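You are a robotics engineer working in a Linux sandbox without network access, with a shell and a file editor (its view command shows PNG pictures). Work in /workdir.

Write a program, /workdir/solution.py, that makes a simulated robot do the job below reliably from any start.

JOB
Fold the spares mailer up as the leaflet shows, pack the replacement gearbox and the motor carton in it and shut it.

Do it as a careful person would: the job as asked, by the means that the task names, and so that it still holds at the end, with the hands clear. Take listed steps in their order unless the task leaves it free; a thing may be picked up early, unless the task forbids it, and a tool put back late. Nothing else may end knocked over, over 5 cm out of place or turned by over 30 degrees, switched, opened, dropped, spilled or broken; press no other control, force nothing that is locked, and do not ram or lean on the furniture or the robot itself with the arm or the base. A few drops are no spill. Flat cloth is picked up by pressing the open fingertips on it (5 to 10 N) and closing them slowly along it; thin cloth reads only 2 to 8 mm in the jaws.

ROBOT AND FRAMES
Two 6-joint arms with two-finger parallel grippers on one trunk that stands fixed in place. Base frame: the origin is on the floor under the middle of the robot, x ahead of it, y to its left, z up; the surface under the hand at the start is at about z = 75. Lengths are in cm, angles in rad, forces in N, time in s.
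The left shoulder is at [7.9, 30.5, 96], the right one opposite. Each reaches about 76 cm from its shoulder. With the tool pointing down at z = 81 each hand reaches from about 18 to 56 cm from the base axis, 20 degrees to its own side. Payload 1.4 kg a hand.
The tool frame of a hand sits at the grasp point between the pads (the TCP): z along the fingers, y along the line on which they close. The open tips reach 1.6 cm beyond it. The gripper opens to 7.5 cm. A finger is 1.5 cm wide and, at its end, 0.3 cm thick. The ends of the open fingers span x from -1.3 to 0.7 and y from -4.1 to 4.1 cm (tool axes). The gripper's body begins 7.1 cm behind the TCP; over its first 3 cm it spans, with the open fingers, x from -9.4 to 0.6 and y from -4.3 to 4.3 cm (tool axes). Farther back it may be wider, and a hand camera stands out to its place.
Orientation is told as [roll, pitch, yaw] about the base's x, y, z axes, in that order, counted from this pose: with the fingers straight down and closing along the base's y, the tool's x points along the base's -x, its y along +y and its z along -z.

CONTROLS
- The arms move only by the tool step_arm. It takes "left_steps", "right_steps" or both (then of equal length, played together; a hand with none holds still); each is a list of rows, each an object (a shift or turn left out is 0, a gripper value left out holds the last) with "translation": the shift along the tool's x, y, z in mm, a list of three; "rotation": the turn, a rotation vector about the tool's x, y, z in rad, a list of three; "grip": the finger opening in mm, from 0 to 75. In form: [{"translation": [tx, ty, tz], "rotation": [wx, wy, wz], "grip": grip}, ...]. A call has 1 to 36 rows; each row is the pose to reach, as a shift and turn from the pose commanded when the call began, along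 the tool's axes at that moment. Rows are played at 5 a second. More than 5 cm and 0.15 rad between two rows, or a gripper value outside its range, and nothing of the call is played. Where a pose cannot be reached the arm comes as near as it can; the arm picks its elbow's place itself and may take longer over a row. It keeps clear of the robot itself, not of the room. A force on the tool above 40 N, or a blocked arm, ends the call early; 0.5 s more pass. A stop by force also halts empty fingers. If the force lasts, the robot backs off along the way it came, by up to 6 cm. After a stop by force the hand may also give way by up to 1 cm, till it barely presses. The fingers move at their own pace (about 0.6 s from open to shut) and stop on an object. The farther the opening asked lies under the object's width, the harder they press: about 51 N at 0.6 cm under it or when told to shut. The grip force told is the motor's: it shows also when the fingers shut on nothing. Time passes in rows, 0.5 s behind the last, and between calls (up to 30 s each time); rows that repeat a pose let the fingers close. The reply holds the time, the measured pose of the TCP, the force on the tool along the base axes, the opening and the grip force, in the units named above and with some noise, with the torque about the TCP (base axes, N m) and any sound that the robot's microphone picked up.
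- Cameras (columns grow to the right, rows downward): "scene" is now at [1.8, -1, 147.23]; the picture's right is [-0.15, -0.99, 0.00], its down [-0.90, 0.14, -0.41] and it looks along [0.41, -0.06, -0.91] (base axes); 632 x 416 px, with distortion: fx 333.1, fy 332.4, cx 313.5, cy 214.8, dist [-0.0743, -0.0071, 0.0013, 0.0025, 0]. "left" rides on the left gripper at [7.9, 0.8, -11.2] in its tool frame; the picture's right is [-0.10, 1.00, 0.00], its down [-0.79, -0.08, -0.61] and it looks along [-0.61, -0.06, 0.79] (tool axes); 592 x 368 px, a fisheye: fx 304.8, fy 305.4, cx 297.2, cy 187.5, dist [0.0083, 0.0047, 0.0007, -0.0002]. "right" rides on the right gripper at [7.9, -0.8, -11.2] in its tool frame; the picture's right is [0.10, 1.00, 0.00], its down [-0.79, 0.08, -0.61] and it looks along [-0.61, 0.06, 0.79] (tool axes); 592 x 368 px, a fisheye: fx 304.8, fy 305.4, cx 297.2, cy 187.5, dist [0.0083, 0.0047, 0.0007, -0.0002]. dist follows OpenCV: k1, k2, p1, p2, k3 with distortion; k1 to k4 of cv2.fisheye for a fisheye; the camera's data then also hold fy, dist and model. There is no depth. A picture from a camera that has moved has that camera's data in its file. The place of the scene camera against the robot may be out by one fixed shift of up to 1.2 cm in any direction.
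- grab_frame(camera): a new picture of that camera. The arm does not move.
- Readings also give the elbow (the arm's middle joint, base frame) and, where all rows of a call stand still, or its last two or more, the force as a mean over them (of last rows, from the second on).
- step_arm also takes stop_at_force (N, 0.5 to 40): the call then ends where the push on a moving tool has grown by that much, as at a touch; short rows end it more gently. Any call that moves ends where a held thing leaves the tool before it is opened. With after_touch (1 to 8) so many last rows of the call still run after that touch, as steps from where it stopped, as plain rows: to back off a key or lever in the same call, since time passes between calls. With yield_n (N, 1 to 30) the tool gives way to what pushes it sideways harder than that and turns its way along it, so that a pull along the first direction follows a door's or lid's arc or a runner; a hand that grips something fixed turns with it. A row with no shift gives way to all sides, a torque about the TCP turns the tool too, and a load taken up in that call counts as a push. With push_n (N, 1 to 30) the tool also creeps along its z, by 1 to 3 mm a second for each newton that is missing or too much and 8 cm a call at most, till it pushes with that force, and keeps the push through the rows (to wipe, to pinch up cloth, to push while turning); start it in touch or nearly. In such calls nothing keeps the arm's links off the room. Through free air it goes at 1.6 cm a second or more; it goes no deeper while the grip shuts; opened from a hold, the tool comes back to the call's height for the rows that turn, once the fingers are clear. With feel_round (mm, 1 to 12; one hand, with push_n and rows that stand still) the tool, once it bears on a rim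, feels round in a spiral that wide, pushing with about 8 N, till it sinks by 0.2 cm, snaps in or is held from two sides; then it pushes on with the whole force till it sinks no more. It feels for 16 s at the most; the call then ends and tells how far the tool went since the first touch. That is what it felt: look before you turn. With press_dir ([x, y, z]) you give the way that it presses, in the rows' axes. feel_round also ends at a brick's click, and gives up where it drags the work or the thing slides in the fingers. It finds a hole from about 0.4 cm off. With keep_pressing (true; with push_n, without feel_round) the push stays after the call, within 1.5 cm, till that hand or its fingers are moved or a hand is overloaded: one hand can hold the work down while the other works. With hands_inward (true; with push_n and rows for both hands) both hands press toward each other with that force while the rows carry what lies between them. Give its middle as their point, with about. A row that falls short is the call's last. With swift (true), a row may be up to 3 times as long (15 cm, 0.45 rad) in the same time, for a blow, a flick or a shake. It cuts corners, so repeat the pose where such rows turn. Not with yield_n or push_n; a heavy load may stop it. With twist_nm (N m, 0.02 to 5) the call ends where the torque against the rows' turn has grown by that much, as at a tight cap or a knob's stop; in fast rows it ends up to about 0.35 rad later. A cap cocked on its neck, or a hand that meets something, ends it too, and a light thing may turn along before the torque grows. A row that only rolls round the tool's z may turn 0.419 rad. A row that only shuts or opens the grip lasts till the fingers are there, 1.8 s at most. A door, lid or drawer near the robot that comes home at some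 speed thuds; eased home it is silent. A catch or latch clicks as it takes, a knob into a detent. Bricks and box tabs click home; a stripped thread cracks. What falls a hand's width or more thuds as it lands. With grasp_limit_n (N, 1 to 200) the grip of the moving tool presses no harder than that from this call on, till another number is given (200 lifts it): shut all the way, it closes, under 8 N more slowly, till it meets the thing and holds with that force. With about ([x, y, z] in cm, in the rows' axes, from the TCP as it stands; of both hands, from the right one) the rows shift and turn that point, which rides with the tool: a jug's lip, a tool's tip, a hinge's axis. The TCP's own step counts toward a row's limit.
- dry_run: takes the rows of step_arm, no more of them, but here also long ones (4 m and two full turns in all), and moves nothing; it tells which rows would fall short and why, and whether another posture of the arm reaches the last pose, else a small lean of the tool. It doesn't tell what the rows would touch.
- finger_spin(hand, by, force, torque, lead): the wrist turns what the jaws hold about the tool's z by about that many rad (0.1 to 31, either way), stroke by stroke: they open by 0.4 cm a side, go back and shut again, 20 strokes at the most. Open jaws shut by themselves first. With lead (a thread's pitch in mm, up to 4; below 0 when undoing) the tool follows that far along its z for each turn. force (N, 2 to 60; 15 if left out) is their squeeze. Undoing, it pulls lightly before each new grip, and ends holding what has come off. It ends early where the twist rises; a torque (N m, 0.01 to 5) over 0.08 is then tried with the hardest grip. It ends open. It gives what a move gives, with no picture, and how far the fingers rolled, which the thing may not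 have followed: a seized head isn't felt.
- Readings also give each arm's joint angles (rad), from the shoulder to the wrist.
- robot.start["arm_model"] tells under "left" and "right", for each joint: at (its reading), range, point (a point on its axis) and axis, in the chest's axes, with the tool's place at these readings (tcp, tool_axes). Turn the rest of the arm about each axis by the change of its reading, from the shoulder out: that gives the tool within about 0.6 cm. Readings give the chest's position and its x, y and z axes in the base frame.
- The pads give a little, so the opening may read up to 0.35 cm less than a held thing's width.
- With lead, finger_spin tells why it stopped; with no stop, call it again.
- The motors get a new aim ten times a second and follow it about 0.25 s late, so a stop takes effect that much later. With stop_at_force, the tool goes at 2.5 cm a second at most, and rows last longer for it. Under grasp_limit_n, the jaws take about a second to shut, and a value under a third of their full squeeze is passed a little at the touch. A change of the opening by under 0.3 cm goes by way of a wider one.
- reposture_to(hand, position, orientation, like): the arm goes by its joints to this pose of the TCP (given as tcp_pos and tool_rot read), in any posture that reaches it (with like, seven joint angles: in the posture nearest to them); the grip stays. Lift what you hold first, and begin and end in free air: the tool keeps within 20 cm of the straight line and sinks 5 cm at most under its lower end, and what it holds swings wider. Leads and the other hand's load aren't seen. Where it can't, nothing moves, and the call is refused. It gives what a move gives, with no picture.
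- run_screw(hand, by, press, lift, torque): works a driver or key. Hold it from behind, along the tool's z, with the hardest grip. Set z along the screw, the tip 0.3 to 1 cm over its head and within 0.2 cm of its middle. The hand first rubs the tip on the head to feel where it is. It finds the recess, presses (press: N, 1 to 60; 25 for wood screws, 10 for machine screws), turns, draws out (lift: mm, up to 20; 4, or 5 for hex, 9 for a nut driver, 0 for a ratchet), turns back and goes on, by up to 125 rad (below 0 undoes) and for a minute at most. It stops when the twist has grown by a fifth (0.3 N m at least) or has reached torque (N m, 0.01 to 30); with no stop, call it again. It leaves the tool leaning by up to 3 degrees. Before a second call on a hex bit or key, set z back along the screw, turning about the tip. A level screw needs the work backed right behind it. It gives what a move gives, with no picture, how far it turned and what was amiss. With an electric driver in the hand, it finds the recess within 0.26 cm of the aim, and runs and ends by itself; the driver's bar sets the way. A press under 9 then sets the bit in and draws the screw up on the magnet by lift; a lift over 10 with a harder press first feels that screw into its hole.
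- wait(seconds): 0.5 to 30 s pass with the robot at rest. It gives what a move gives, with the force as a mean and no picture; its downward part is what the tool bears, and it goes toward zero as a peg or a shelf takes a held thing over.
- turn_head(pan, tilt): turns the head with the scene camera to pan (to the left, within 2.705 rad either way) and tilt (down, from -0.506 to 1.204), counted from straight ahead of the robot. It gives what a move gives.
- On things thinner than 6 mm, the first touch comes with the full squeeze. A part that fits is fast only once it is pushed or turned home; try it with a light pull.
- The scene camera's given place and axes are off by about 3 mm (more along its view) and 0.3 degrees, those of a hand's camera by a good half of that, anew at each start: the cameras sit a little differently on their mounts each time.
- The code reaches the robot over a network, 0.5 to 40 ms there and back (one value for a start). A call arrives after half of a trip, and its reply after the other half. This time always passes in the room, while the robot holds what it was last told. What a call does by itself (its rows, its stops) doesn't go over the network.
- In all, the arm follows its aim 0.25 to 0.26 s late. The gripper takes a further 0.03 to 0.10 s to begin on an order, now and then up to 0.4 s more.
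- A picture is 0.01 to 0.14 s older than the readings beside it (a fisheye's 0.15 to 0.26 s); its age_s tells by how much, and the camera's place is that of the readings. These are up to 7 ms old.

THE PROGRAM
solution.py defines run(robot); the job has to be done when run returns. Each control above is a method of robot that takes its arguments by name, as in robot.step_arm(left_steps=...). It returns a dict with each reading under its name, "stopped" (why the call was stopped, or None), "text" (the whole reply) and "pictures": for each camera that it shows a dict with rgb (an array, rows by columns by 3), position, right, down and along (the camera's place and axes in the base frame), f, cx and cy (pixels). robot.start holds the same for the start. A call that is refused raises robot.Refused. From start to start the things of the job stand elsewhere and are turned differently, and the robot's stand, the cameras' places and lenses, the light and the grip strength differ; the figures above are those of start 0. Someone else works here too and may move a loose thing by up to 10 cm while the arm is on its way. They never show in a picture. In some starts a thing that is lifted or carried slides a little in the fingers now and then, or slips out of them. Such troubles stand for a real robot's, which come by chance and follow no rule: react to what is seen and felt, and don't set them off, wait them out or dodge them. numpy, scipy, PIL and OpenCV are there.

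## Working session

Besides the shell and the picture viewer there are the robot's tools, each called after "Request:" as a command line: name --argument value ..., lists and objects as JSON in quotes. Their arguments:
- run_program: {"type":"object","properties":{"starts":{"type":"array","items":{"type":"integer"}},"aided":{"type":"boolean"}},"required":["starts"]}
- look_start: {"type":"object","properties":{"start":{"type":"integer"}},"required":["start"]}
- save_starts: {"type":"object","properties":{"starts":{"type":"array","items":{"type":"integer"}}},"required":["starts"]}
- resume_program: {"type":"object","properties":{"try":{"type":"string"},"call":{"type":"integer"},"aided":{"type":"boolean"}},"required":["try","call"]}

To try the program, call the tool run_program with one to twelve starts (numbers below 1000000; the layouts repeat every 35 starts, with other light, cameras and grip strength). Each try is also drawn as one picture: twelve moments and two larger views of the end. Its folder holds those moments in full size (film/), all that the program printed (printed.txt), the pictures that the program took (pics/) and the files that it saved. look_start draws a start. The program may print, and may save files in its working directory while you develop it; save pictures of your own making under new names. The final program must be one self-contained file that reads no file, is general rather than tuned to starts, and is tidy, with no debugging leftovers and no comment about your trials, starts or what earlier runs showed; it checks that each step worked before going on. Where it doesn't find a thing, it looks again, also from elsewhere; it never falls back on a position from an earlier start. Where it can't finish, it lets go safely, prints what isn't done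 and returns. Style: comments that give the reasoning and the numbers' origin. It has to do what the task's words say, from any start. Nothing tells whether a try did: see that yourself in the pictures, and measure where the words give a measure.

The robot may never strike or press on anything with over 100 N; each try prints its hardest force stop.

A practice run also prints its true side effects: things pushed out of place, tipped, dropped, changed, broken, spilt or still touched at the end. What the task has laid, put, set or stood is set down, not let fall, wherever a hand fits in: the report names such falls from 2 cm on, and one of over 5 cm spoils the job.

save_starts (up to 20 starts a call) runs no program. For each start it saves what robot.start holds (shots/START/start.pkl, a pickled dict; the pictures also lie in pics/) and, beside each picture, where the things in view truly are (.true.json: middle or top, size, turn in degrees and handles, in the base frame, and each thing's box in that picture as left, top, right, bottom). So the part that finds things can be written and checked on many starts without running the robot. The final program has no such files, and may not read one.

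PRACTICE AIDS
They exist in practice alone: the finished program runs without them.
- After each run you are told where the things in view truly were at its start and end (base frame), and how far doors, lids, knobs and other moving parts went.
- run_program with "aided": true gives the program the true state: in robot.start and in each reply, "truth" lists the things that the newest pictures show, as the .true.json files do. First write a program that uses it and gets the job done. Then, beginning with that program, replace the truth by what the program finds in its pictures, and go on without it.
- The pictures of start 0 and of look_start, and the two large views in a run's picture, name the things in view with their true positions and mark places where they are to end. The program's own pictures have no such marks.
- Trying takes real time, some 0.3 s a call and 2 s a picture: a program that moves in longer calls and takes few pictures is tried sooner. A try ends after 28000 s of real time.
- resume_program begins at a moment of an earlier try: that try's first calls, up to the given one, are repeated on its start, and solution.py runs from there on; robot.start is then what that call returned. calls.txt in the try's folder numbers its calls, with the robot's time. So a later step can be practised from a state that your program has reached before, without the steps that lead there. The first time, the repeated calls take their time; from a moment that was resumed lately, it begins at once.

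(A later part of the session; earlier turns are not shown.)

```bash
cd /workdir; cat src/p3.py
```

```text
# ------------------------------------------------------------------------------------ the job

FACING = -np.pi / 2                 # the mailer's yaw when its front wall faces the robot
SIDEWAYS = np.pi                    # and when its lid is on the right


class Side:
    """Poses for one hand, told along the mailer's edges from the middle of its base.

    u runs toward the hand's own side, v toward the robot and z up from the table, so the
    same numbers serve both hands.
    """

    def __init__(self, hand, place):
        axes = about_z(wrap(place[2], np.pi / 2))
        self.origin = np.array([place[0], place[1], TABLE])
        self.u, self.v = SIGN[hand] * axes[:, 1], -axes[:, 0]

    def lean(self, out=0.0, back=0.0, spin=0.0):
        """At rest the fingers point down and close along u, with the camera toward the robot.

        `spin` turns the camera toward the hand's own side, then the wrist leans `back` toward
        the robot and `out` to its own side.
        """
        plane = sind(out) * self.u + cosd(out) * UP
        across = cosd(out) * self.u - sind(out) * UP
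        along = -(cosd(back) * plane + sind(back) * self.v)
        return tool_axes(along, cosd(spin) * (cosd(back) * self.v - sind(back) * plane) + sind(spin) * across)

    def __call__(self, u, v, z, out=0.0, back=0.0, grip=0.0, spin=0.0):
        return Pose(self.origin + u * self.u + v * self.v + z * UP, self.lean(out, back, spin), grip)


class Crease:
    """A crease through `point`, whose flap points along `flat` at 0 degrees and along `square` at 90."""

    def __init__(self, point, flat, square):
        self.point, self.flat, self.square = point, flat, square

    def along(self, angle):
        return cosd(angle) * self.flat + sind(angle) * self.square

    def at(self, angle, radius):
        return self.point + radius * self.along(angle)

    def polar(self, point):
        a, b = (point - self.point) @ self.flat, (point - self.point) @ self.square
        return (np.degrees(np.arctan2(b, a)) + 90) % 360 - 90, np.hypot(a, b)


def tool_axes(fingers, camera):
    """The tool's axes from the way the fingers point and the side that the camera is on."""
    return np.column_stack([camera, np.cross(fingers, camera), fingers])


def between(table, value):
    """The rest of a table's row where its first column has `value`."""
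    table = np.array(table, float)
    return [np.interp(value, table[:, 0], column) for column in table[:, 1:].T]


class Job:
    """The steps. In each, `w` gives poses for the hand that works and `h` for the one that holds.

    The fingertips' places follow from the panels' sizes. The leans are those that keep the gripper's
    body, which reaches 9.4 cm to the side away from the camera, clear of the card and the table. The
    forces follow from the creases, which give at about 1.4 N cm for each cm of their length.
    """

    def __init__(self, robot):
        self.arms = Arms(robot, Calibration())
        self.eyes, self.move = Eyes(self.arms), self.arms.move
        self.holder = None              # the hand that pinches the front wall
        self.taken_from = None          # the pose in which a part was last gripped
        self.free = self.busy = None    # maps of the bare table, and of the room that the folding needs

    def stages(self):
        """The steps in the leaflet's order: what each does, how, and the angles that it should leave."""
        yield "find the mailer", self.survey, {}
        yield "lay the blank square", self.square_up, {}
        yield "raise the long walls", self.long_walls, {"front wall": 85, "back wall": 82, "lid": 5}
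        hands = self.lid_hand(), OTHER[self.lid_hand()]
        yield "turn the box to the robot", partial(self.hold, hands[0]), {}
        for hand in hands:
            yield f"fold the {hand} ears", partial(self.ears, hand), {f"{hand} front ear": 87, f"{hand} back ear": 87}
        for hand in reversed(hands):    # which saves a change of hands
            yield f"roll the {hand} wall", partial(self.side_wall, hand), self.rolled(hand)
        for hand in hands:
            yield f"fold the {hand} wing", partial(self.wing, hand), {f"{hand} wing": 94}
        for name in PARTS:
            yield f"pack the {name}", partial(self.pack, name), {}
        yield "see that the gearbox still lies clear of the wings", partial(self.pack, "gearbox"), {}
        yield "see that the wings still clear the walls", self.mend_wings, {}
        yield "fold the tuck flap", self.fold_tuck, {"tuck flap": 50, "lid": 0}
        yield "lower the lid", self.lower_lid, {"lid": 35, "tuck flap": 54}
        yield "shut the lid", self.shut, {"lid": 92, "tuck flap": 88}

    def insist(self, step, hoped):
        """Try a step until it has felt right and the head camera shows the creases near their angles."""
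        trouble = None
        for _ in range(5):
            try:
                if trouble:
                    self.withdraw()
                    if self.eyes.place is not None:
                        self.eyes.look(hoped)
                step()
                return self.check(hoped)
            except (Failed, self.arms.robot.Refused) as error:
                trouble = str(error)
        self.withdraw()
        raise Failed(trouble)

    def check(self, hoped):
        self.eyes.look(hoped)
        for name, angle in hoped.items():
            if self.eyes.angle[name] < angle - 16:      # the camera tells an angle to within about 10 degrees
                raise Failed(f"the {name} stays at {self.eyes.angle[name]:.0f} degrees")

    # ---- skills that several steps share

    def side(self, hand):
        return Side(hand, self.eyes.place)

    def lid_hand(self):
        return "left" if self.eyes.place is None or np.cos(self.eyes.place[2]) > 0 else "right"

    def middle(self, yaw=FACING):
        """Where both arms reach all round the box, 40 to 41.5 cm ahead by their own readings."""
        off = sum(self.arms.error(hand, inverse(hand, [38, 0, TABLE + 3], TOOL_DOWN)[0]) for hand in HANDS) / 2
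        return np.array([*off[:2], yaw]) + ([41.5, self.shy_of_rack(46), 0] if yaw == FACING else [40, -1, 0])

    def way_to_middle(self, yaw=FACING):
        """The shift and the turn that would bring the mailer there."""
        way = self.middle(yaw) - self.eyes.place
        return np.array([*way[:2], wrap(way[2])])

    def shy_of_rack(self, reach):
        """How far to the left to work for a right wrist that goes out by `reach`, and up to 53 cm ahead."""
        return np.clip(self.arms.rack[1] + reach, 0, reach - 43.5) if self.arms.rack[0] < 53 else 0

    def height(self, hand):
        return self.arms.pose(hand).tip[2] - TABLE

    def holds_card(self, hand):
        return CARD / 2 < self.arms.width(hand) < 1.7 * CARD

    def holds_part(self, hand):
        return self.arms.aim[hand].grip == 0 and 1.6 < self.arms.width(hand) < 3.2

    def bearing(self, hand, force=(0, 0, 0)):
        """The pose that exerts `force` where the fingertips are now."""
        return Pose(self.arms.pose(hand).tip, self.arms.aim[hand].axes, self.arms.aim[hand].grip, force)

    @staticmethod
    def press(pin, force=15):
        return [pin.raised(1.6), pin.raised(1.2), pin, pin.pushing(-force / 2 * UP), pin.pushing(-force * UP)]

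    def lift_off(self, hand, by=2):
        pose = self.arms.aim[hand].pushing(0)
        return [pose, pose.raised(by)]

    def pinch(self, hand, pose):
        self.move({hand: pose}, 5, settle=2)
        if not self.holds_card(hand):
            raise Failed("the fingers have missed a flap")

    def park(self, *hands):
        """Take the hands out of the head camera's view: high rather than far out, where the rack may be."""
        axes = turn([0, -np.radians(30), 0]) @ TOOL_DOWN
        self.move({hand: self.arms.sweep(hand, Pose([29, 36 * SIGN[hand], TABLE + 27], axes))
                   for hand in hands or HANDS}, 22)

    def withdraw(self):
        """Put down or let go of whatever is held, and draw both hands clear."""
        self.holder = None
        self.move({hand: self.bearing(hand) for hand in HANDS}, 8)
        for hand in HANDS:
            pose = self.arms.aim[hand]
            if self.holds_part(hand) and self.taken_from is not None:
                self.move({hand: pose.raised(max(9 - self.height(hand), 0))}, 10)
                self.put_down(hand, self.taken_from, 9)
            elif self.height(hand) < 25:
                if self.arms.width(hand) > CARD / 2:
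                    pose = pose.gripping(min(self.arms.width(hand) + 1.5, 7.5))
                self.move({hand: [pose] * 3 + [pose.backed(7)]}, 10)
            self.move({hand: self.arms.aim[hand].raised(max(23 - self.height(hand), 0))})     # over the open lid
        self.park()

    def crank(self, hand, crease, way, force, inward=0.0, step=20):
        """Push a flap round its crease, each step from where the finger has got to.

        `way` lists angles up to the goal, each with the finger's radius and the hand's lean there.
        The flap gives at about `force`; a share of that is sent `inward`, against the finger's drift
        toward the flap's edge.
        """
        side, goal = self.side(hand), way[-1][0]
        for _ in range(int(240 / step)):
            angle, reach = crease.polar(self.arms.pose(hand).tip)
            push = self.arms.exerted(hand) @ crease.along(angle + 90)
            if angle > goal - 3 or push > 1.5 * force + 3:
                break
            push = np.clip(push, 0.4 * force, 1.4 * force)
            path = []
            for a in np.linspace(angle, min(angle + step, goal), 3)[1:]:
                radius, *lean = between(way, a)
                path.append(Pose(crease.at(a, reach + np.clip(1.5 * (radius - reach), -0.9, 0.9)), side.lean(*lean), 0,
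                                 push * crease.along(a + 90) - inward * min(push, force) * crease.along(a)))
            self.move({hand: path}, 15)
        if angle < goal - 25:
            raise Failed("a flap doesn't give way")

    def uncrank(self, hand, crease, way, rest):
        """The poses that let a flap spring back to `rest` behind the finger, so that it doesn't fling the box."""
        angle, reach = crease.polar(self.arms.pose(hand).tip)
        return [Pose(crease.at(a, reach), self.side(hand).lean(*between(way, a)[1:]))
                for a in np.linspace(angle, rest, 6)[1:]]

    def way_to_front(self, hand, grasp):
        """From beside the box to over the front wall; round the lid's near end if that stands in between."""
        h = Side(hand, self.eyes.place * [1, 1, 0])
        if abs(wrap(self.eyes.place[2] - FACING)) < 0.4:
            return [h(18, 4, 11, 30, 20), grasp.backed(6)]
        return [h(23, 9, 18, 20, 10), h(12, 12, 24, 0, 25), grasp.backed(14), grasp.backed(6)]

    def hold(self, hand, yaw=FACING):
        """Have a hand hold the box down by its front wall, in the table's middle and turned to `yaw`."""
        for _ in range(6):
            place, goal = self.eyes.place, self.eyes.place + self.way_to_middle(yaw)
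            if self.holder != hand or not self.holds_card(hand):
                self.let_go()
                for out in (34, 12):    # the lesser lean is for where the camera would meet the robot's plate
                    grasp = Side(hand, (0, 0, 0))(3.5, HALF_WIDTH + 0.25, 3.8, out, 3, 3.5, 90)
                    grasp = grasp.carried((0, 0, FACING), place)
                    if self.arms.room(hand, grasp) > 0.1:
                        break
                self.move({hand: self.way_to_front(hand, grasp)})
                self.move({hand: grasp}, 12)
                self.move({hand: grasp.gripping(0)}, settle=1)
                self.holder = hand
            elif np.any(abs(goal - place) > [3, 3, 0.17]):
                grasp = self.arms.aim[hand]
                self.move({hand: [grasp.carried(place, there) for there in np.linspace(place, goal, 5)]}, settle=2)
                self.eyes.place = goal
            else:
                return self.move({hand: self.arms.aim[hand].pushing(-12 * UP)}, 8)
            self.eyes.look()
        raise Failed("the box could not be taken by its front wall")

    def let_go(self):
        hand, self.holder = self.holder, None
        if hand:
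            grasp = self.arms.aim[hand].pushing(0)
            self.move({hand: grasp}, 8)
            self.move({hand: grasp.gripping(3.5)}, settle=1)
            self.move({hand: self.way_to_front(hand, grasp.gripping(3.5))[::-1]})

    # ---- getting ready

    def survey(self):
        self.park()
        self.eyes.find_blank()
        self.arms.rack = self.eyes.find_rack() or self.arms.rack
        # From well above the table, as the hands may still be some centimetres from where they are read.
        self.calibrate([(24, 4, 18, 0, 0, 70), (20, 0, 13, 20, 15, 45), (17, 3, 12, 10, 0, 95)], 3)

    def square_up(self):
        station = self.clear_table()
        for slack in [1] * 5 + [2] * 4:
            if np.all(abs(self.eyes.place - station) / slack < [1.5, 2.2, 0.12]):
                break
            self.slide_blank(station)
        else:
            raise Failed("the blank doesn't slide into place")
        # Once more, in poses like those of the folding.
        self.calibrate([(23, 1, 6, 0, 0, 15), (11, 2, 6, 0, 25, 0), (11, 3, 6, 35, 5, 85), (12, 0, 6, 30, 38, 0),
                        (14, -5, 6, 45, 25, 0), (12, 2, 6, 58, 10, 0)], 1)

    def calibrate(self, views, scatter):
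        """Learn the arms' errors from the hands' views of the flat blank."""
        place, seen = self.eyes.place, []
        middle = [np.clip(place[0], 38, 43), 0, 0]
        for u, v, z, out, back, spin in views:
            self.move({hand: Side(hand, middle)(u, v, z, out, back, 7.5, spin) for hand in HANDS}, settle=2)
            seen += [(hand, self.arms.joints(hand), self.eyes.grab(hand)) for hand in HANDS]
        self.park()
        self.eyes.look()
        if np.linalg.norm((self.eyes.place - place) * [1, 1, 20]) > 0.5:
            raise Failed("the blank was moved while the hands looked at it")
        taught = [view[0] for view in seen if self.arms.error.learn(*view, place, scatter)]
        if min(map(taught.count, HANDS)) < len(views) / 2:
            raise Failed("the hands' cameras don't find the blank's edges")

    def clear_table(self):
        """Choose where the long walls are raised, and move the parts out of the way; gives that place."""
        for _ in range(7):
            self.eyes.look()
            parts = {name: self.locate(name) for name in PARTS}
            start, far = self.eyes.place, self.middle()[0]
            self.free = self.eyes.free_table(parts)
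            # The blank reaches 21.4 cm toward the leaflet, and its base must lie on the table.
            depth = MAP_X[self.free[:, abs(MAP_Y[0]) < 10].mean(1) > 0.7, 0]
            yaw = start[2] - wrap(start[2], np.pi)
            x = max(np.clip(depth[-1] - 24.5, far - 7.5, far), depth[0] + 4.5)
< truncated lines 307-575 >
...  grasp = Pose([place[0], place[1], TABLE + 0.5 + 1.2 * abs(sind(roll))], axes @ TOOL_DOWN, 6.5)
            way = [grasp.backed(8), grasp.backed(4), grasp]
            room = min(self.arms.room(hand, pose) for pose in way[::2])
            # Close to the robot, only dry_run knows all that the arm keeps clear of.
            if room > 0.06 and (place[0] > 35 or self.arms.reaches(hand, [way[0], grasp.shifted([-0.5, 0, 0])])):
                cost += 20 * max(0.3 - room, 0) + 15 * max(map(self.crowding, way))
                fitting.append((cost, len(fitting), hand, grasp, lean))
        if not fitting:
            raise Failed("a part lies out of reach")
        return min(fitting)[2:]

    def handy(self, place):
        """Whether a part can be gripped with enough lean for the gripper's body to pass between the wings."""
        return self.grasp_for(place)[2] > 20

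    def pick(self, name, place):
        """Lift a part from about `place`; gives the hand and its lean."""
        hand, grasp, lean = self.grasp_for(place)
        for _ in range(4):
            # A last look from close by is more exact, and shows if someone has moved the part.
            above = grasp.backed(8)
            if abs(place[1] - self.eyes.place[1]) < 16:     # come down from above the open lid
                self.move({hand: self.arms.sweep(hand, above.raised(15))})
            for view in (above, above.raised(7)):
                self.move({hand: self.arms.sweep(hand, view)}, settle=2)
                seen = self.eyes.find_part(name, self.eyes.from_hand(hand), place)
                if seen is not None:
                    break
            else:
                raise Failed(f"the hand's camera doesn't see the {name}")
            seen[2] = place[2] + wrap(seen[2] - place[2], np.pi)
            if np.linalg.norm((seen - place) * [1, 1, 5]) < 1.2:
                grasp = grasp.carried(place, seen)
                break
            place, last_hand = seen, hand
            hand, grasp, lean = self.grasp_for(place)
            if hand != last_hand:
                self.withdraw()
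        else:
            raise Failed(f"the {name} shows in a new place at each look")
        self.move({hand: [grasp.backed(4), grasp.raised(1.8 * abs(grasp.axes[2, 1]))]}, 10)
        self.taken_from = grasp.gripping(0)
        self.move({hand: self.taken_from}, settle=2)
        self.carry(hand, [self.taken_from.backed(4)])
        return hand, lean

    def carry(self, hand, path, speed=20):
        """Move a part that is held, and make sure that it still is."""
        if self.holds_part(hand):
            self.move({hand: path}, speed, settle=1)
        if not self.holds_part(hand):
            raise Failed("the part isn't in the fingers")

    def put_down(self, hand, pose, over=4):
        self.carry(hand, self.arms.sweep(hand, pose.backed(over)))
        self.carry(hand, [pose.backed(1), pose], 10)
        self.move({hand: pose.gripping(6)}, settle=1)
        self.move({hand: pose.gripping(6).backed(7)})

    def set_aside(self, name, place):
        """Move a part to a free spot nearby that is out of the way and easy to reach."""
        length, width, _ = PARTS[name]
        hand, lean = self.pick(name, place)
        mailer = paint(self.eyes.outline(self.eyes.place, self.eyes.angle)) > 0
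        on_table, out_of_way = (cv2.erode(distance_from(mask), np.ones((int(length * PER_CM), 1))) - width / 2
                                for mask in (~self.free | mailer, self.busy))
        stretch = np.hypot(MAP_X - SHOULDER[0], abs(MAP_Y) - SHOULDER[1]) - 25 * sind(lean)    # of the wrist
        cost = (np.hypot(MAP_X - place[0], MAP_Y - place[1]) / 5 + (stretch - 39).clip(0)
                - 9 * np.minimum(on_table, 4) - 6 * np.minimum(out_of_way, 2))
        cost[(MAP_X < 35) | (MAP_Y * SIGN[hand] < 0) | (abs(MAP_Y) > 48) | (stretch > 46)] = np.inf
        spot = [MAP_X.flat[cost.argmin()], MAP_Y.flat[cost.argmin()], TABLE + 0.55]
        self.put_down(hand, Pose(spot, turn([0, -np.radians(lean), 0]) @ TOOL_DOWN))
        self.park(hand)

    def packed(self, name):
        """Whether a part lies in the box, within the 13.6 cm that the wings leave free when they come down.

        The gearbox must also be far enough back to leave room for the carton.
        """
        there, spare = self.eyes.find_in_box(name), (13.6 - PARTS[name][0]) / 2
        return there is not None and abs(there[0]) < spare and (name != "gearbox" or there[1] < -1.4)

    def pack(self, name):
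        """Set a part down in the box: the gearbox along the back wall, the carton a finger's width before it."""
        if self.holder or np.any(abs(self.way_to_middle()) > [4, 4, 0.3]):
            self.hold(self.holder or "left")
            self.let_go()
            self.park()
            self.eyes.look()
        if self.packed(name):
            return
        u, v, there = 0, -2.6 if name == "gearbox" else 1.6, self.eyes.find_in_box(name)
        play = 0.9                      # how far the hand can go off the middle before it bends a wing

        def at(u, v, z, grip=0.0):
            """The nearer the lid, the more the hand rolls away from it; in front it lets the head see the part."""
            w, roll = self.side(hand), np.interp(v, (-2.6, 1.6, 3), (14, 0, -9))
            return Pose(w(u, v, z).tip, w.lean(0, roll) @ w.lean().T @ w.lean(lean, 0, 90), grip)

        if there is None:
            place = self.locate(name)
            if not self.handy(place):
                self.set_aside(name, place)
                place = self.locate(name)
            hand, lean = self.pick(name, place)
            if abs(place[1] - self.eyes.place[1]) < 16:
                self.carry(hand, [self.taken_from.raised(23), at(21, 3, 23)])
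            # Low over the table, then over the side wall and in front of the wing.
            self.carry(hand, self.arms.sweep(hand, at(21, 3, 5)) + [at(17, 4, 8.3), at(0, 4, 8.3), at(0, 3, 8)])
            if name == "gearbox":       # it has only 2 cm to spare at each end, and may have slid in the fingers
                self.eyes.snap()
                there = self.eyes.find_in_box(name, self.height(hand) - 0.9)
                if there is None or abs(there[0]) > 1.8 + play:
                    raise Failed("the gearbox hangs askew in the fingers")
                u = np.clip(-SIGN[hand] * there[0], -play, play)
            self.carry(hand, [at(u, 1.6, 7.6), at(u, v, 3.5), at(u, v, 1.1)], 8)
        else:                           # it is in the box already, but not where it should be
            hand, lean = "left" if there[0] > 0 else "right", 22
            u = -min(abs(there[0]) / 2, play)
            there = abs(there[0]) + u, np.clip(there[1], -2.6, 2.2)
            self.move({hand: self.arms.sweep(hand, at(20, 4, 10)) + [at(there[0], 4, 9), at(there[0], 1.6, 8)]})
            self.move({hand: [at(there[0], 0.8 * there[1], z, 4.2) for z in (4, 1.1)]}, 8)
            self.move({hand: at(*there, 1.1)}, 5, settle=2)
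            self.carry(hand, [at(*there, 1.6), at(u, v, 1.6), at(u, v, 1.1)], 5)
        opened = PARTS[name][1] + 0.45
        self.move({hand: at(u, v, 1.1, opened)}, settle=1)
        self.move({hand: at(u, v, 3.5, opened)}, 8)
        self.move({hand: [at(u, 1.6, 8, opened), at(0, 4, 9), at(20, 5, 11)]})
        self.park()
        self.eyes.look()
        if not self.packed(name):
            raise Failed(f"the {name} doesn't lie right in the box")

    # ---- the lid

    def mend_wings(self):
        """Fold a wing again if a hand has brushed it back: short of square, it would land on the side wall."""
        self.eyes.look({f"{hand} wing": 94 for hand in HANDS})
        for hand in [hand for hand in HANDS if self.eyes.angle[f"{hand} wing"] < 88]:
            self.wing(hand)
            self.check({f"{hand} wing": 94})

    def fold_tuck(self):
        """Pinch the tuck flap and bend it by 116 degrees, pushing the lid back so that it doesn't fold instead."""
        work, hold = "left", "right"
        self.hold(hold)
        w, angle, held = self.side(work), self.eyes.angle, self.arms.aim[hold]
        hinge = Crease(w(3.7, -HALF_WIDTH - HEIGHT * cosd(angle["back wall"]), 5.95).tip, w.v, UP)

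        def holding(lid, flap, grip=0.0, force=0.0):
            """On the flap, with the lid and the flap so many degrees above the level."""
            axes = tool_axes(-cosd(42) * hinge.along(flap) - sind(42) * w.u,
                             cosd(42) * w.u - sind(42) * hinge.along(flap))
            return Pose(hinge.at(lid, LID) + 2.5 * hinge.along(flap), axes, grip, force * hinge.along(lid + 90))

        lid = 180 - angle["back wall"] - angle["lid"]
        flap = lid - angle["tuck flap"]
        first = min(flap, 85)
        grasp = holding(lid, first, 5.5).shifted(3.6 * (hinge.along(flap) - hinge.along(first)))
        self.move({work: [w(20, 0, 18, 35, 10, 5.5, 45), grasp.backed(6), grasp]})
        self.pinch(work, holding(lid, first))
        self.move({work: [holding(112, 50, 0, 2), holding(136, 12, 0, 3)],
                   hold: [held.pushing(held.force + pull * w.v) for pull in (1.5, 3.5)]}, 8)
        self.arms.wait(10)
        grasp = holding(112, 55)
        self.move({work: grasp, hold: held}, 8)
        self.move({work: grasp.gripping(4)}, settle=1)
        self.move({work: [grasp.gripping(4).backed(6), w(20, -3, 16, 45, 15), w(26, 4, 14, 20, 10)]})

    def lower_lid(self):
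        """Turn the box sideways, and press lid and flap down like a roof with the open right hand astride."""
        if np.any(abs(self.way_to_middle(SIDEWAYS)) > [4, 6, 0.3]):
            self.hold("right", SIDEWAYS)
            self.let_go()
            self.eyes.look()
        w, h, angle = self.side("right"), self.side("left"), self.eyes.angle
        foot = Crease(w(HALF_WIDTH, 0, CARD / 2).tip, h.u, UP)
        start, rest = 180 - angle["lid"] - angle["back wall"], angle["tuck flap"]

        def astride(rise, bend, forward=0.0, down=0.0, wall=89):
            """One fingertip on the lid, which is `rise` above the level, and the other on the flap."""
            ridge = foot.at(180 - wall, HEIGHT) + LID * foot.along(rise)
            near = ridge - 2 * foot.along(rise) + CARD / 2 * foot.along(rise + 90)
            far = ridge + 3.3 * foot.along(rise - bend) + CARD / 2 * foot.along(rise - bend + 90)
            out, span = foot.polar(foot.point + far - near)
            out = max(out, 10)
            return Pose(near + span / 2 * foot.along(out), w.lean(out, 8), span, forward * h.u - down * UP)

        # The left hand keeps the box from sliding away.
        first, stop = astride(start, rest, wall=angle["back wall"]), h(HALF_WIDTH + CARD, 0, 3, 55, 10)
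        self.move({"left": [h(14, 0, 8, 55, 10), stop.shifted(2 * h.u)], "right": [first.backed(8), first.backed(4)]})
        self.move({"left": stop, "right": first}, 6)
        way = [(start - 10, rest + 10, 2, 2.5), (min(start - 12, 75), rest + 15, 2, 3),
               (min(start - 14, 60), rest + 15, 1, 3), (45, rest + 12, 0, 3), (26, rest, 0, 3)]
        self.move({"right": [astride(*row) for row in way],
                   "left": [stop.pushing(-h.u)] * 2 + [stop.shifted(by * h.u) for by in (0, 3, 7)]}, 7, settle=2)
        self.move({"right": [astride(45, rest), astride(62, rest).backed(2), w(12, 0, 12, 60, 8, 7)],
                   "left": [h(13, 0, 5, 50, 10), h(14, 0, 14, 30, 10)]}, 10)

    def shut(self):
        """The left hand steers the flap in; the open right hand backs the box and presses the lid home."""
        w, h, angle = self.side("left"), self.side("right"), self.eyes.angle
        hinge = Crease(h(HALF_WIDTH + 0.1, 0, 6).tip, w.u, UP)
        start, rest = 180 - angle["lid"] - angle["back wall"], angle["tuck flap"]

        def on_flap(rise, bend, out, push):
            normal = hinge.along(rise - bend + 90)
            tip = hinge.at(rise, LID) + 4 * hinge.along(rise - bend) + CARD * normal
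            return Pose(tip, w.lean(out, 8), 0, -push * normal)

        def behind(out, forward=0.0, down=0.0):
            """One fingertip on the back wall; as the lean lessens, the other comes down on the lid."""
            tip = h(HALF_WIDTH + 0.2, 0, 3.6).tip + 3.5 * hinge.along(out)
            return Pose(tip, h.lean(out, 8), 7, forward * w.u - down * UP)

        self.move({"left": w(14, 0, 14, 30, 10), "right": h(12, 0, 12, 60, 8, 7)})
        if start > 22:                  # else the flap is behind the front wall already
            touch = on_flap(start, rest, 25, 0)
            self.move({"left": touch.raised(3), "right": behind(66).shifted(3 * h.u)})
            self.move({"left": [touch, on_flap(max(start - 10, 40), rest + 12, 25, 1.5)],
                       "right": [behind(66).shifted(2 * h.u), behind(66, 0.5)]}, 5)
            # Bent past square with the lid still high, the flap's edge passes over the front wall.
            for flap, back in (((44, 88, 32, 2.7), (66, 2)), ((45, 104, 40, 3.8), (66, 3.2)),
                               ((47, 118, 42, 4.5), (66, 4)), ((36, 117, 42, 4.5), (58, 4)),
                               ((26, 110, 42, 4), (44, 4, 2))):
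                self.move({"left": on_flap(*flap), "right": behind(*back)}, 4)
            self.move({"left": [on_flap(21, 95, 42, 2), w(6, 0, 7.5, 45, 8), w(11, 0, 9, 45, 8)],
                       "right": [behind(39, 2.5, 3.5), behind(39, 1, 3.5)]}, 6)
        else:
            self.move({"left": w(11, 0, 9, 45, 8), "right": [behind(39).shifted(2 * h.u + 3 * UP), behind(39)]}, 8)
        self.move({"right": [behind(30, 0.5, 5), behind(21, 0, 10)], "left": w(7.5, 0, 3.8, 55, 8)}, 4)
        # Squeeze the long walls upright, and hold it all shut until the creases have set.
        front = w(HALF_WIDTH + CARD, 0, 3.8, 55, 8)
        self.move({"right": [behind(21, 0, 7), behind(21, 10, 5), behind(21, 10, 9)],
                   "left": [front, front.pushing(-8.5 * w.u)]}, 4, settle=1)
        self.arms.wait(20)
        self.move({"right": [behind(21, 0, 4), behind(21), behind(21).shifted(h.u + 6 * UP)],
                   "left": [front, front.shifted(w.u), w(10, 0, 6, 55, 8)]}, 5)
        # From above, a lid that is ajar looks much like a shut one; from behind, its edge stands out.
        self.park("left")
        self.move({"right": h(14, 0, 8, 30, 0, 7.5, 90)}, settle=2)
        gap = self.eyes.lid_height("right") - HEIGHT - CARD
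        self.park()
        if gap > 0.8:
            raise Failed(f"the lid stands {gap:.1f} cm open")


def run(robot):
    job = Job(robot)
    stages = job.stages()
    for what, step, hoped in stages:
        try:
            job.insist(step, hoped)
        except (Failed, robot.Refused) as trouble:
            print(f"Could not {what}: {trouble}.")
            print("Not done either:", ", ".join(stage[0] for stage in stages) or "nothing else")
            return
    print("The mailer is folded, packed and shut.")
```

```bash
cd /workdir; sed -n 305,580p src/p3.py
```

```text
            yaw = start[2] - wrap(start[2], np.pi)
            x = max(np.clip(depth[-1] - 24.5, far - 7.5, far), depth[0] + 4.5)
            y = self.shy_of_rack(48.5) if np.cos(yaw) < 0 else 0
            # It sweeps the table as it is slid and turned, and the hands come in low from both sides.
            swept = [part for place in np.linspace(start, (x, y, yaw), 7) for part in self.eyes.outline(place, {})]
            self.busy = distance_from(paint(swept) > 0) < 1.5
            self.busy |= np.hypot(MAP_X - np.clip(MAP_X, x, far), MAP_Y - y / 2) < 23 + y / 2
            self.busy |= (MAP_X > x - 6) & (MAP_X < far + 7) & (abs(MAP_Y - y / 2 - 3 * np.cos(yaw)) < 37)
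            in_way = [name for name, place in parts.items()
                      if self.busy[paint([on_map(footprint(name, place))]) > 0].any() or not self.handy(place)]
            if not in_way:
                return np.array([x, y, yaw])
            self.set_aside(in_way[0], parts[in_way[0]])
        raise Failed("the parts stay in the way")

    def slide_blank(self, goal):
        """Slide the flat blank toward the place `goal` with a fingertip of each hand."""
        place = self.eyes.place
        # The fingertips slip on the card, so they go further round than it should.
        end = np.array([goal[0], goal[1], place[2] + np.clip(1.25 * (goal[2] - place[2]), -1.2, 1.2)])
        spots = np.mgrid[-18:19:2, -8:23:2, :1].reshape(3, -1).T
        nearest = np.linalg.norm(spots[:, None] - RIM, axis=2).argmin(1)
        spots = spots[((RIM[nearest] - spots) * RIM_NORMALS[nearest]).sum(1) > 1.6]
        way = np.linspace(place, end, 5)
        tracks = np.array([spots @ about_z(yaw).T + [x, y, TABLE + 0.3] for x, y, yaw in way])
        # The pair of spots must stay side by side, within easy reach, and over the table.
        too_near = (np.maximum(way[:, :1] - 5, 27) - tracks[..., 0]).max(0).clip(0)
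        left, right = ((np.hypot(tracks[..., 0] - SHOULDER[0], tracks[..., 1] - SIGN[hand] * SHOULDER[1]).max(0)
                        - 46).clip(0) + 2 * too_near for hand in HANDS)
        apart = (tracks[:, :, None, 1] - tracks[:, None, :, 1]).min(0)
        off_middle = np.linalg.norm((spots[:, None] + spots) / 2 - [0, 4, 0], axis=2)
        cost = left[:, None] + right + 9 * (15 - apart).clip(0) - 0.3 * apart.clip(0, 22) + 0.2 * off_middle
        paths = {}
        for hand, spot in zip(HANDS, np.unravel_index(cost.argmin(), cost.shape)):
            outward = (tracks[2, spot] - SHOULDER * [1, SIGN[hand], 1]) * [1, 1, 0]
            # The first of these that has room to spare; near the robot, the camera may have to turn aside.
            leans = [turn(np.radians(lean) * np.cross(unit(outward), UP)) @ about_z(-SIGN[hand] * aside) @ TOOL_DOWN
                     for aside in (0, 0.9 * (tracks[0, spot, 0] < 33)) for lean in (5, -12, 12, 19, 26, 33)]
            rooms = [min(0.1, *(self.arms.room(hand, pose) for tip in tracks[:, spot]
                                for pose in (Pose(tip, axes, 0, -8 * UP), Pose(tip + 5 * UP, axes)))) for axes in leans]
            paths[hand] = [Pose(tip, leans[np.argmax(rooms)]) for tip in tracks[:, spot]]
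        self.move({hand: [path[0].raised(5)] + self.press(path[0], 8) for hand, path in paths.items()})
        self.move({hand: [b.raised(self.height(hand) - 0.3).pushing(4 * unit(b.tip - a.tip) - 8 * UP)
                          for a, b in zip(path, path[1:])] for hand, path in paths.items()}, 5)
        self.move({hand: [self.bearing(hand, -2 * UP), self.bearing(hand).raised(5)] for hand in HANDS})
        self.park()
        self.eyes.look()

    # ---- the long walls: the lid lies toward one hand, the front wall toward the other

    def long_walls(self):
        rear = self.lid_hand()
        self.move({hand: self.side(hand)(20, 2, 23, 20, 10) for hand in HANDS})
        if self.eyes.angle["lid"] + self.eyes.angle["back wall"] < 11:
            self.kink_lid(rear, OTHER[rear])
        self.front_wall(OTHER[rear], rear)
        self.back_wall(rear, OTHER[rear])

    def kink_lid(self, work, hold):
        """No finger gets under flat card, so lift the lid by friction on its edge until its crease takes a set."""
        w, h = self.side(work), self.side(hold)
        length, butt = 20.2, 6.5        # from the base to the tuck flap's edge, and the push on that edge
        crease = Crease(w(HALF_WIDTH, 0, 0).tip, w.u, UP)
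        edge, beside = w(HALF_WIDTH + length + 0.1, 0, 0), w(HALF_WIDTH + length + 1.1, 0, 0)
        self.move({hold: [h(2, 0, 8, 15, 10)] + self.press(h(0, 0, 0.3, 15, 10)), work: w(27, 0, 6)})
        pin = self.arms.aim[hold]
        self.move({work: beside.raised(1.5)}, settle=1)
        self.move({work: [beside, beside.pushing(-4 * UP)] + [edge.pushing(-4 * UP - f * w.u) for f in (3, butt + 1)],
                   hold: [pin] * 3 + [pin.pushing(pin.force + butt / 2 * w.u)]}, 8)
        for _ in range(7):
            angle, reach = crease.polar(self.arms.pose(work).tip)
            if angle > 35 or reach < length - 1.8:      # far enough, or the finger has slipped off
                break
            a = min(angle + 14, 39.5)
            force = 1.2 * crease.along(a + 90) - butt * crease.along(a)
            self.move({work: Pose(crease.at(a, reach), edge.axes, 0, force)}, 6)
        down = [Pose(crease.at(max(angle - 12, 2), reach), edge.axes, 0, -3 * w.u),
                Pose(crease.at(max(angle - 20, 2), reach + 0.3), edge.axes)]
        self.move({work: down + [w(HALF_WIDTH + length + 1.5, 0, 3, 10)], hold: pin}, 10)
        if angle < 25:
            raise Failed("the finger slips off the blank's edge")

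    def front_wall(self, work, hold):
        """Bend the front wall right over; the finger stays on it, and so holds the blank down."""
        w, h = self.side(work), self.side(hold)
        self.move({work: self.lift_off(work, 3) + [w(13, 2.5, 3, 45, 10)],
                   hold: [h(26, 2, 11, 20, 10), h(16, 2.5, 11, 25, 10), h(12, 2.5, 3, 25, 10)]})
        # A press on the kinked lid rocks the blank's front end off the table.
        self.move({hold: self.press(h(12, 2.5, 0.4, 25, 10), 4)})
        self.move({work: [w(12, 2.5, 1.5, 45, 10), w(9.1, 2.5, 1.2, 45, 10)]}, 10)
        self.move({hold: self.lift_off(hold, 5) + [h(3, 2.5, 4, 45, 10)] + self.press(h(2, 2.5, 0.3, 45, 10))})
        self.crank(work, Crease(w(HALF_WIDTH, 2.5, 0).tip, w.u, UP), [(30, 4.6, 45, 10), (146, 4.6, 48, 10)], 6.5, 0.1)
        self.move({work: self.bearing(work, -14 * UP - 5.5 * w.u)}, 8)
        self.check({"front wall": 140, "lid": 12, "tuck flap": 2, "back wall": 2})

    def back_wall(self, work, hold):
        w = self.side(work)
        self.move({work: self.lift_off(work) + [w(10, 2.5, 11, 45, 10), w(27, 2, 9, 55, 10), w(26.5, 2, 1, 55, 10),
                                                w(23, 2, 1, 55, 10), w(18, 2, 1.8, 55, 10)]})
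        # First by the lid, which opens a gap under the wall itself; then by the wall.
        crease = Crease(w(HALF_WIDTH, 2, 0).tip, w.u, UP)
        self.crank(work, crease, [(20, 13.5, 55, 10), (50, 13, 62, 10), (90, 12.5, 55, 10)], 2)
        self.move({work: [w(9.5, 2, 12.5, 58, 10), w(15, 2, 11, 62, 10), w(19.5, 2, 7, 64, 10),
                          w(19, 2, 1.8, 66, 10), w(12, 2, 1.2, 66, 10)]})
        self.move({work: w(9.2, 2, 1.1, 66, 10)}, 7)
        way = [(30, 4.8, 66, 10), (90, 4.8, 60, 10), (126, 4.7, 52, 10), (152, 4.7, 42, 10)]
        self.crank(work, crease, way[:3], 7.5)
        self.eyes.look({"back wall": 130, "lid": 3})
        # From here on this finger holds the blank down, and the other hand must make room for the lid.
        h = self.side(hold)
        front = Crease(h(HALF_WIDTH, 2.5, 0).tip, h.u, UP)
        back = self.uncrank(hold, front, [(100, 0, 58, 10), (140, 0, 48, 10)], 93)
        self.move({hold: [pose.pushing(-2 * h.u) for pose in back], work: self.bearing(work, -3.8 * w.u - 5 * UP)}, 8)
        self.eyes.look({"front wall": 105, "back wall": 130})
        w = self.side(work)
        crease = Crease(w(HALF_WIDTH, 2, 0).tip, w.u, UP)
        self.crank(work, crease, way, 11, 0.1)
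        self.move({work: self.bearing(work, -16 * UP - 7 * w.u)}, 8)
        self.arms.wait(20)              # a held crease goes on setting, with a time constant of 7 s
        self.move({work: self.uncrank(work, crease, way, 70) + [w(16, 2, 3, 62, 10), w(24, 4, 8, 50, 10)],
                   hold: back[-1:] * 5 + [h(11, 2.5, 5, 55, 10), h(18, 4, 9, 30, 10)]}, 10)

    # ---- the ends: the box faces the robot, and each hand folds the end on its side

    def ears(self, work):
        self.hold(OTHER[work])
        w = self.side(work)
        self.move({work: [w(20, 0, 10, 30, 20), w(17, -7.5, 2, 45, 25)]})
        back_ear = [(45, 3.2, 45, 25, 0), (90, 3.2, 45, 25, -20), (136, 3.1, 42, 30, -38)]
        front_ear = [(0, 3.1, 30, 42, 0), (45, 3.1, 30, 35, 0), (90, 3.1, 35, 25, 0), (115, 3.1, 35, 15, 15),
                     (135, 3.1, 35, 5, 35)]
        for end, way, force in ((-1, back_ear, 1.6), (1, front_ear, 2.2)):
            crease, axes = Crease(w(8.49, end * 4.75, 1.7).tip, w.u, -end * w.v), w.lean(*way[0][2:])
            tips = w(15, end * 7, 1.8).tip, crease.at(-35, 3.3), crease.at(10, 3.2)
            self.move({work: [Pose(tip, axes) for tip in tips]})
            self.crank(work, crease, way, force, 0.25, 30)
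            self.arms.wait(10)
            self.move({work: self.uncrank(work, crease, way, 70) + [w(15, end, 2, 30, 35)]})

    @staticmethod
    def rolled(hand):
        """The angles of a side wall whose tab is in its slot."""
        return {f"{hand} outer wall": 89, f"{hand} wall top": 80, f"{hand} inner wall": 100}

    def side_wall(self, work):
        self.hold(OTHER[work])
        w, clicks = self.side(work), self.arms.clicks
        if self.eyes.angle[f"{OTHER[work]} outer wall"] < 45:
            # The lid's weight has the back wall sag, and its ear would stick out above the roll.
            self.move({work: [w(17, -6, 8, 55, 15), w(15, -11, 10, 55, 15), w(10.5, -11, 10, 55, 15)]})
            self.move({work: w(10.5, -4.5, 10.5, 55, 15)}, 8)
            self.move({work: [w(11, -8.5, 10, 55, 15), w(16, -8.5, 9, 55, 15)]}, 8)
        if self.eyes.angle[f"{work} inner wall"] < 80:
            self.roll(work)
        for _ in range(2):
            if self.arms.clicks == clicks:
                self.check(self.rolled(work))
                self.seat(work)

    def roll(self, work):
        """Raise a side wall and roll it over the ears between the fingers."""
        hold, clicks = OTHER[work], self.arms.clicks
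        w, held = self.side(work), self.arms.aim[hold]
        # The holding hand tips the box, so that the other gets under the wall.
        self.move({work: [w(20, 1, 5, 50, 15), w(24, 1.5, 1.8, 55, 15)]})
        tilt, pivot = turn(np.radians(9) * np.cross(w.u, UP)), w(-HALF_LENGTH, 0, 0).tip
        self.move({hold: [held.pushing(0), Pose(pivot + tilt @ (held.tip - pivot), tilt @ held.axes)]}, 8)
        self.move({work: [w(22.5, 1.5, 1.4, 55, 15), w(19, 1.5, 1.4, 55, 15)]}, 10)
        self.move({hold: [held.pushing(0), held]}, 8)

        def rolling(wall, bend, out, grip=0.0, back=30, v=0.3):
            """The inner fingertip on the inner wall, 3.8 cm from the roll, which is 6.3 cm from the base."""
            u = HALF_LENGTH + 6.3 * cosd(wall) + 3.8 * cosd(wall + bend) + 0.3 * sind(wall + bend)
            z = 6.3 * sind(wall) + 3.8 * sind(wall + bend) - 0.3 * cosd(wall + bend)
            return w(u + grip / 2 * cosd(out), v, z - grip / 2 * sind(out), out, back, grip)

        self.move({work: [rolling(20, 0, 55, 0, 15, 1.5), rolling(40, 5, 55, 0, 15, 1.5), rolling(60, 10, 50, 0, 20, 1),
                          rolling(78, 15, 40), rolling(88, 25, 30)]}, 12)
        for pose in (rolling(92, 45, 25, 6.5), rolling(93, 70, 22, 6.5), rolling(92, 90, 20, 6.5),
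                     rolling(90, 108, 20, 5.5), rolling(90, 125, 10, 4.2), rolling(90, 140, 3, 3.2),
                     w(7.9, 0.3, 2.5, 0, 30, 2.4)):
            force = self.arms.exerted(work)     # each pose is led by most of the force that the last one needed
            self.move({work: pose.pushing(force * min(0.85, 5 / max(np.linalg.norm(force), 0.1)))}, 12)
        # Close on the three layers, 0.95 cm together, and draw the tab down until it clicks or the pads slide.
        z = self.height(work)
        self.move({work: [w(8, 0.3, z + 0.1, 0, 30, 2), w(8.4, 0.3, z + 0.3, 0, 30, 0.95)]}, 5, settle=3)
        for force in (6, 12, 18):
            if self.arms.clicks == clicks and self.height(work) > z - 0.8:
                self.move({work: w(8.4, 0.3, z - 0.3, 0, 30, 0.9).pushing(-force * UP)}, 5, settle=3)
        self.move({work: self.bearing(work)}, 8)
        opened = w(8.4, 0.3, z, 0, 30, 3.5)
        self.move({work: opened}, 5, settle=3)
        self.move({work: [opened.backed(6), w(17, 3, 10, 30, 20, 3.5)]})

    def seat(self, work):
        """Press on a roll's inner edge until its tab clicks home."""
        w, clicks = self.side(work), self.arms.clicks
        top = w(6.9, 0, 6.3, 58, 15)
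        self.move({work: [w(12, 0, 11, 58, 15), top.raised(2)]})
        for force in (10, 16, 22, 28):
            if self.arms.clicks == clicks:
                self.move({work: top.pushing(force * (0.25 * w.u - UP))}, 4, settle=2)
        self.move({work: self.lift_off(work) + [w(17, 3, 10, 30, 20)]}, 12)

    def wing(self, work):
        """Fold a wing of the upright lid: in a pinch up to square, as the lid would give way, then by a push."""
        self.hold(OTHER[work])
        w, angle = self.side(work), self.eyes.angle
        slope, start = angle["back wall"] + angle["lid"], angle[f"{work} wing"]
        along, normal = sind(slope) * UP - cosd(slope) * w.v, cosd(slope) * UP + sind(slope) * w.v
        crease = Crease(w(7.7, -5.3, 5.8).tip + 5 * along, w.u, normal)

        def holding(bend, grip=0.0):
            flap = crease.along(bend)
            axes = tool_axes(-unit(flap + 0.7 * along), unit(0.7 * flap - along))
            return Pose(crease.at(bend, 2.5) - 0.8 * along, axes, grip)

        def pushing(out, ahead, *lean, grip=4.0):
            """The outer fingertip `out` from the crease and `ahead` of the lid."""
            axes, finger = w.lean(*lean), crease.point - 0.5 * along + out * w.u + ahead * normal
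            return Pose(finger - grip / 2 * SIGN[work] * axes[:, 1], axes, grip)

        first = np.clip(start, 30, 88)
        grasp = holding(first, 5.5).shifted(crease.at(start, 3.4) - crease.at(first, 3.4))
        self.move({work: [w(17, 3, 10, 30, 20, 3.5), grasp.backed(6), grasp]})
        self.pinch(work, holding(first))
        self.move({work: [holding((first + 88) / 2), holding(88)]}, 10)
        self.move({work: [pushing(0.2, 2.6, 3, 52, grip=2), pushing(0.1, 3.1, 8, 52).pushing(-1.5 * w.u)]}, 4, settle=1)
        self.move({work: [pushing(-1.5, 2.7, 25, 52).pushing(-2.3 * w.u - normal),
                          pushing(-3, 0.3, 38, 55).pushing(-2.2 * w.u - 1.5 * normal)]}, 6)
        self.arms.wait(12)
        self.move({work: [pushing(-1.5, 3, 38, 50), pushing(0.7, 4, 30, 50), pushing(2.5, 7, 30, 45),
                          w(20, 3, 13, 30, 20)]}, 12)

    # ---- the parts

    def locate(self, name):
        """Where a part lies on the table, by the head camera or else by the hands'; the hands must be parked."""
        for pan in PANS:
            self.eyes.snap(pan)
            place = self.eyes.find_part(name)
            if place is not None:
                return place
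        for hand, x, y in [(hand, x, y) for x, y in ((48, 36), (33, 32), (52, 14)) for hand in HANDS]:
            spot = np.array([x, SIGN[hand] * y])
            self.move({hand: self.arms.sweep(hand, Side(hand, (*spot, 0))(0, 12, 23, 0, 15, 7.5))}, settle=2)
            place = self.eyes.find_part(name, self.eyes.from_hand(hand), spot, 22)
            self.park(hand)
            if place is not None:
                return place
        raise Failed(f"the {name} is not to be seen")

    def crowding(self, pose):
        """By how much a hand's bulk comes nearer than 3 cm to the card that stands up from the table."""
        share = np.linspace(0, 1, 8)[:, None, None]
        edges = np.vstack([(corners + share * (np.roll(corners, 1, 0) - corners)).reshape(-1, 3)
                           for corners, _ in fold(self.eyes.place, self.eyes.angle).values()])
        gaps = np.linalg.norm(edges[edges[:, 2] > TABLE + 1, None] - pose.bulk(), axis=2)
        return 5 - gaps.min(initial=5)

    def grasp_for(self, place):
        """The hand, the pose and its lean to grip a part across its width; rolled aside only if need be."""
        options = [(abs(roll) + cost + 30 * (SIGN[hand] * place[1] < 0), hand, roll, lean, flip)
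                   for hand in HANDS for roll in range(-33, 34, 3) for flip in (0, np.pi)
                   for cost, lean in ((0, 22), (1, 33), (7, 6), (8, -12))]
        fitting = []
        for cost, hand, roll, lean, flip in sorted(options):
            if fitting and cost > min(fitting)[0]:
                break
            axes = Rotation.from_euler("ZXY", [place[2] + flip, np.radians(roll), -np.radians(lean)]).as_matrix()
            grasp = Pose([place[0], place[1], TABLE + 0.5 + 1.2 * abs(sind(roll))], axes @ TOOL_DOWN, 6.5)
            way = [grasp.backed(8), grasp.backed(4), grasp]
            room = min(self.arms.room(hand, pose) for pose in way[::2])
            # Close to the robot, only dry_run knows all that the arm keeps clear of.
            if room > 0.06 and (place[0] > 35 or self.arms.reaches(hand, [way[0], grasp.shifted([-0.5, 0, 0])])):
                cost += 20 * max(0.3 - room, 0) + 15 * max(map(self.crowding, way))
```

```bash
cd /workdir; cat dev/fault2.py; cat dev/l.sh; grep "^#" runs/060_start89/log.txt | cut -c1-200; dev/l.sh 060_start89 30 52 260
```

```text
def _kind(): return int(round(J.arms.robot.start['left_tcp_pos'][0]*100))%12
@patch(Eyes,'find_part')
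def _(old,s,name,*a,**k):
    r=old(s,name,*a,**k)
    if r is not None and name=='gearbox' and s.angle['left wing']>60:
        d=(-2.2,-1.5,1.2,1.9)[_kind()%4]; w=np.array([np.cos(r[2]),np.sin(r[2])]); w*=np.sign(w@[1,.1]); r[:2]+=d*w; say('   ! SHIFT',d)
    return r
_F={}
@patch(Job,'mend_wings')
def _(old,s):
    k=_kind()//4
    if k<2 and not _F:
        _F[1]=1; hand=HANDS[k]; say('   ! BRUSH',hand); s.hold(OTHER[hand]); w=s.side(hand)
        s.move({hand:[w(18,4,13,30,45),w(5.5,3,11.5,25,50),w(5.5,-2,11.5,25,50)]}); s.move({hand:w(9.3,-2.4,11.5,25,50)},5); s.move({hand:[w(8,3,12,25,50),w(18,4,13,30,45)]}); s.let_go(); s.park()
    return old(s)
#!/bin/bash
# l.sh RUNDIR-suffix from to : filtered log between sim times
cd /workdir; cat runs/$1/log.txt | sed 's/array//g; s/^#\([0-9]*\)/\1 ##/; s/\[ */[/g; s/ *\]/]/g; s/\([^ ]\)  */\1 /g' | awk -v a=$2 -v b=$3 '/^[0-9]/{t=$1+0} t>=a&&t<=b' | cut -c1-${4:-190}
#0 call 0 survey M[46.6, -19.8, 75.1] 24.0 t0
#16 call 15 square_up M[46.6, -19.8, 75.1] 24.0 t0
#79 call 65 long_walls M[41.7, -0.6, 75.2] 0.0 t0
#173 call 123 hold('left',) M[42.1, -1.2, 75.1] -1.0 t0 F=87 B=84 LID=-2 lfe=-9 lbe=-5 rfe=-9 rbe=-16
#185 call 131 ears('left',) M[41.5, -0.8, 75.1] -89.0 t0 F=87 B=83 LID=-2 lfe=-9 lbe=-5 rfe=-9 rbe=-16
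#238 call 156 ears('right',) M[41.7, -1.0, 75.2] -92.0 t0 F=87 B=72 lfe=87 lbe=85 rfe=-9 rbe=-5
#296 call 184 side_wall('right',) M[41.7, -0.8, 75.2] -90.0 t0 F=88 B=75 lfe=87 lbe=85 rfe=89 rbe=83
#335 call 212 side_wall('left',) M[42.0, -0.9, 75.2] -90.0 t0 F=87 B=84 LID=2 lfe=87 lbe=85 rfe=89 rbe=89 ro=90 rt=80 ri=100
#377 call 241 wing('left',) M[41.9, -1.3, 75.2] -93.0 t0 F=87 B=84 LID=2 lfe=89 lbe=89 lo=90 lt=81 li=98 rfe=89 rbe=89 ro=90 rt=80 ri=100
#404 call 250 wing('right',) M[41.9, -1.3, 75.2] -94.0 t0 F=88 B=80 LID=-2 lfe=89 lbe=90 lw=160 lo=90 lt=81 li=98 rfe=89 rbe=89 ro=90 rt=80 ri=100
#444 call 266 pack('gearbox',) M[42.1, -1.1, 75.2] -92.0 t0 F=87 B=80 LID=-2 lfe=89 lbe=90 lw=95 lo=90 lt=81 li=98 rfe=89 rbe=90 rw=154 ro=90 rt=80 ri=100
#478 call 287 pack('motor carton',) M[42.4, -1.2, 75.1] -92.0 t0 F=87 B=80 LID=-2 lfe=89 lbe=90 lw=95 lo=90 lt=81 li=98 rfe=89 rbe=90 rw=91 ro=90 rt=79 ri=100
#504 call 301 pack('gearbox',) M[41.8, -1.3, 75.1] -94.0 t0 F=87 B=80 LID=-2 lfe=89 lbe=90 lw=95 lo=90 lt=81 li=98 rfe=89 rbe=90 rw=91 ro=90 rt=79 ri=100
#504 call 302 <lambda> M[41.8, -1.3, 75.1] -94.0 t0 F=87 B=80 LID=-2 lfe=89 lbe=90 lw=95 lo=90 lt=81 li=98 rfe=89 rbe=90 rw=91 ro=90 rt=79 ri=100
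#504 call 304 fold_tuck M[41.8, -1.3, 75.1] -94.0 t0 F=87 B=80 LID=-2 lfe=89 lbe=90 lw=95 lo=90 lt=81 li=98 rfe=89 rbe=90 rw=91 ro=90 rt=79 ri=100
#541 call 317 lower_lid M[41.8, -1.4, 75.1] -96.0 t0 F=87 B=79 LID=-11 T=59 lfe=89 lbe=90 lw=79 lo=90 lt=81 li=98 rfe=89 rbe=90 rw=91 ro=90 rt=79 ri=100
#695 end M[39.3, 2.6, 75.1] -177.0 t0 F=88 B=91 LID=8 T=76 lfe=89 lbe=89 lw=84 lo=90 lt=91 li=88 rfe=89 rbe=89 rw=88 ro=90 rt=79 ri=100
30 set_aside+12>put_down: L[60.7 -21.2 0.9]F[0 -1 -3]w6.01 | 
31 set_aside+12>put_down: L[61.6 -19.5 7.1]F[0 0 0]w6.01 | 
34 set_aside+13>park: L[59.4 -6.7 26.8]F[0 1 2]w0.00 | 
   @ replacement gearbox [40.5, 44.3, 76.0] 0.0 0 
34 look call 29 pic 14 cost 1 at [47.3 -20.7] 24 err [0.7 -0.9] 0.1 
   find gearbox head pic 15 [41.2 44. 0.] ([40.5, 44.3, 76.0], 0.0)
   find motor carton head pic 16 [49. -38. 327.] ([48.6, -37.1, 76.0], -33.0)
38 slide_blank+26: L[22.2 -4.2 0.9]F[0 0 -10]w0.00 R[8.1 4.1 0.3]F[0 0 -8]w0.00 | 
   ! 42.9 call 33 ['stopped in row 21 (left hand): the force on the tool passed its limit at 40 N (the readings are from after the stop); the commanded pose is now the measured one']
47 _play+27: L[37.3 -17.6 0.5]F[4 -4 -6]w0.00 R[-16.7 3.7 0.4]F[-3 0 -8]w0.00 | M[41.4, -5.2, 75.1] 4.0 t0
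47 slide_blank+27: L[37.3 -17.6 0.5]F[4 -4 -6]w0.00 R[-16.7 3.7 0.4]F[-3 0 -8]w0.00 | 
48 slide_blank+29: L[37.2 -17.5 5.2]F[1 0 1]w0.00 R[-16.6 3.7 5.2]F[0 0 1]w0.00 | 
51 slide_blank+30>park: L[59.2 -6.8 26.6]F[0 2 3]w0.00 R[6.5 22.7 27.1]F[0 0 0]w0.00 | 
51 look call 39 pic 17 cost 1 at [42.1 -6.] 3 err [0.7 -0.8] 0.3 
```

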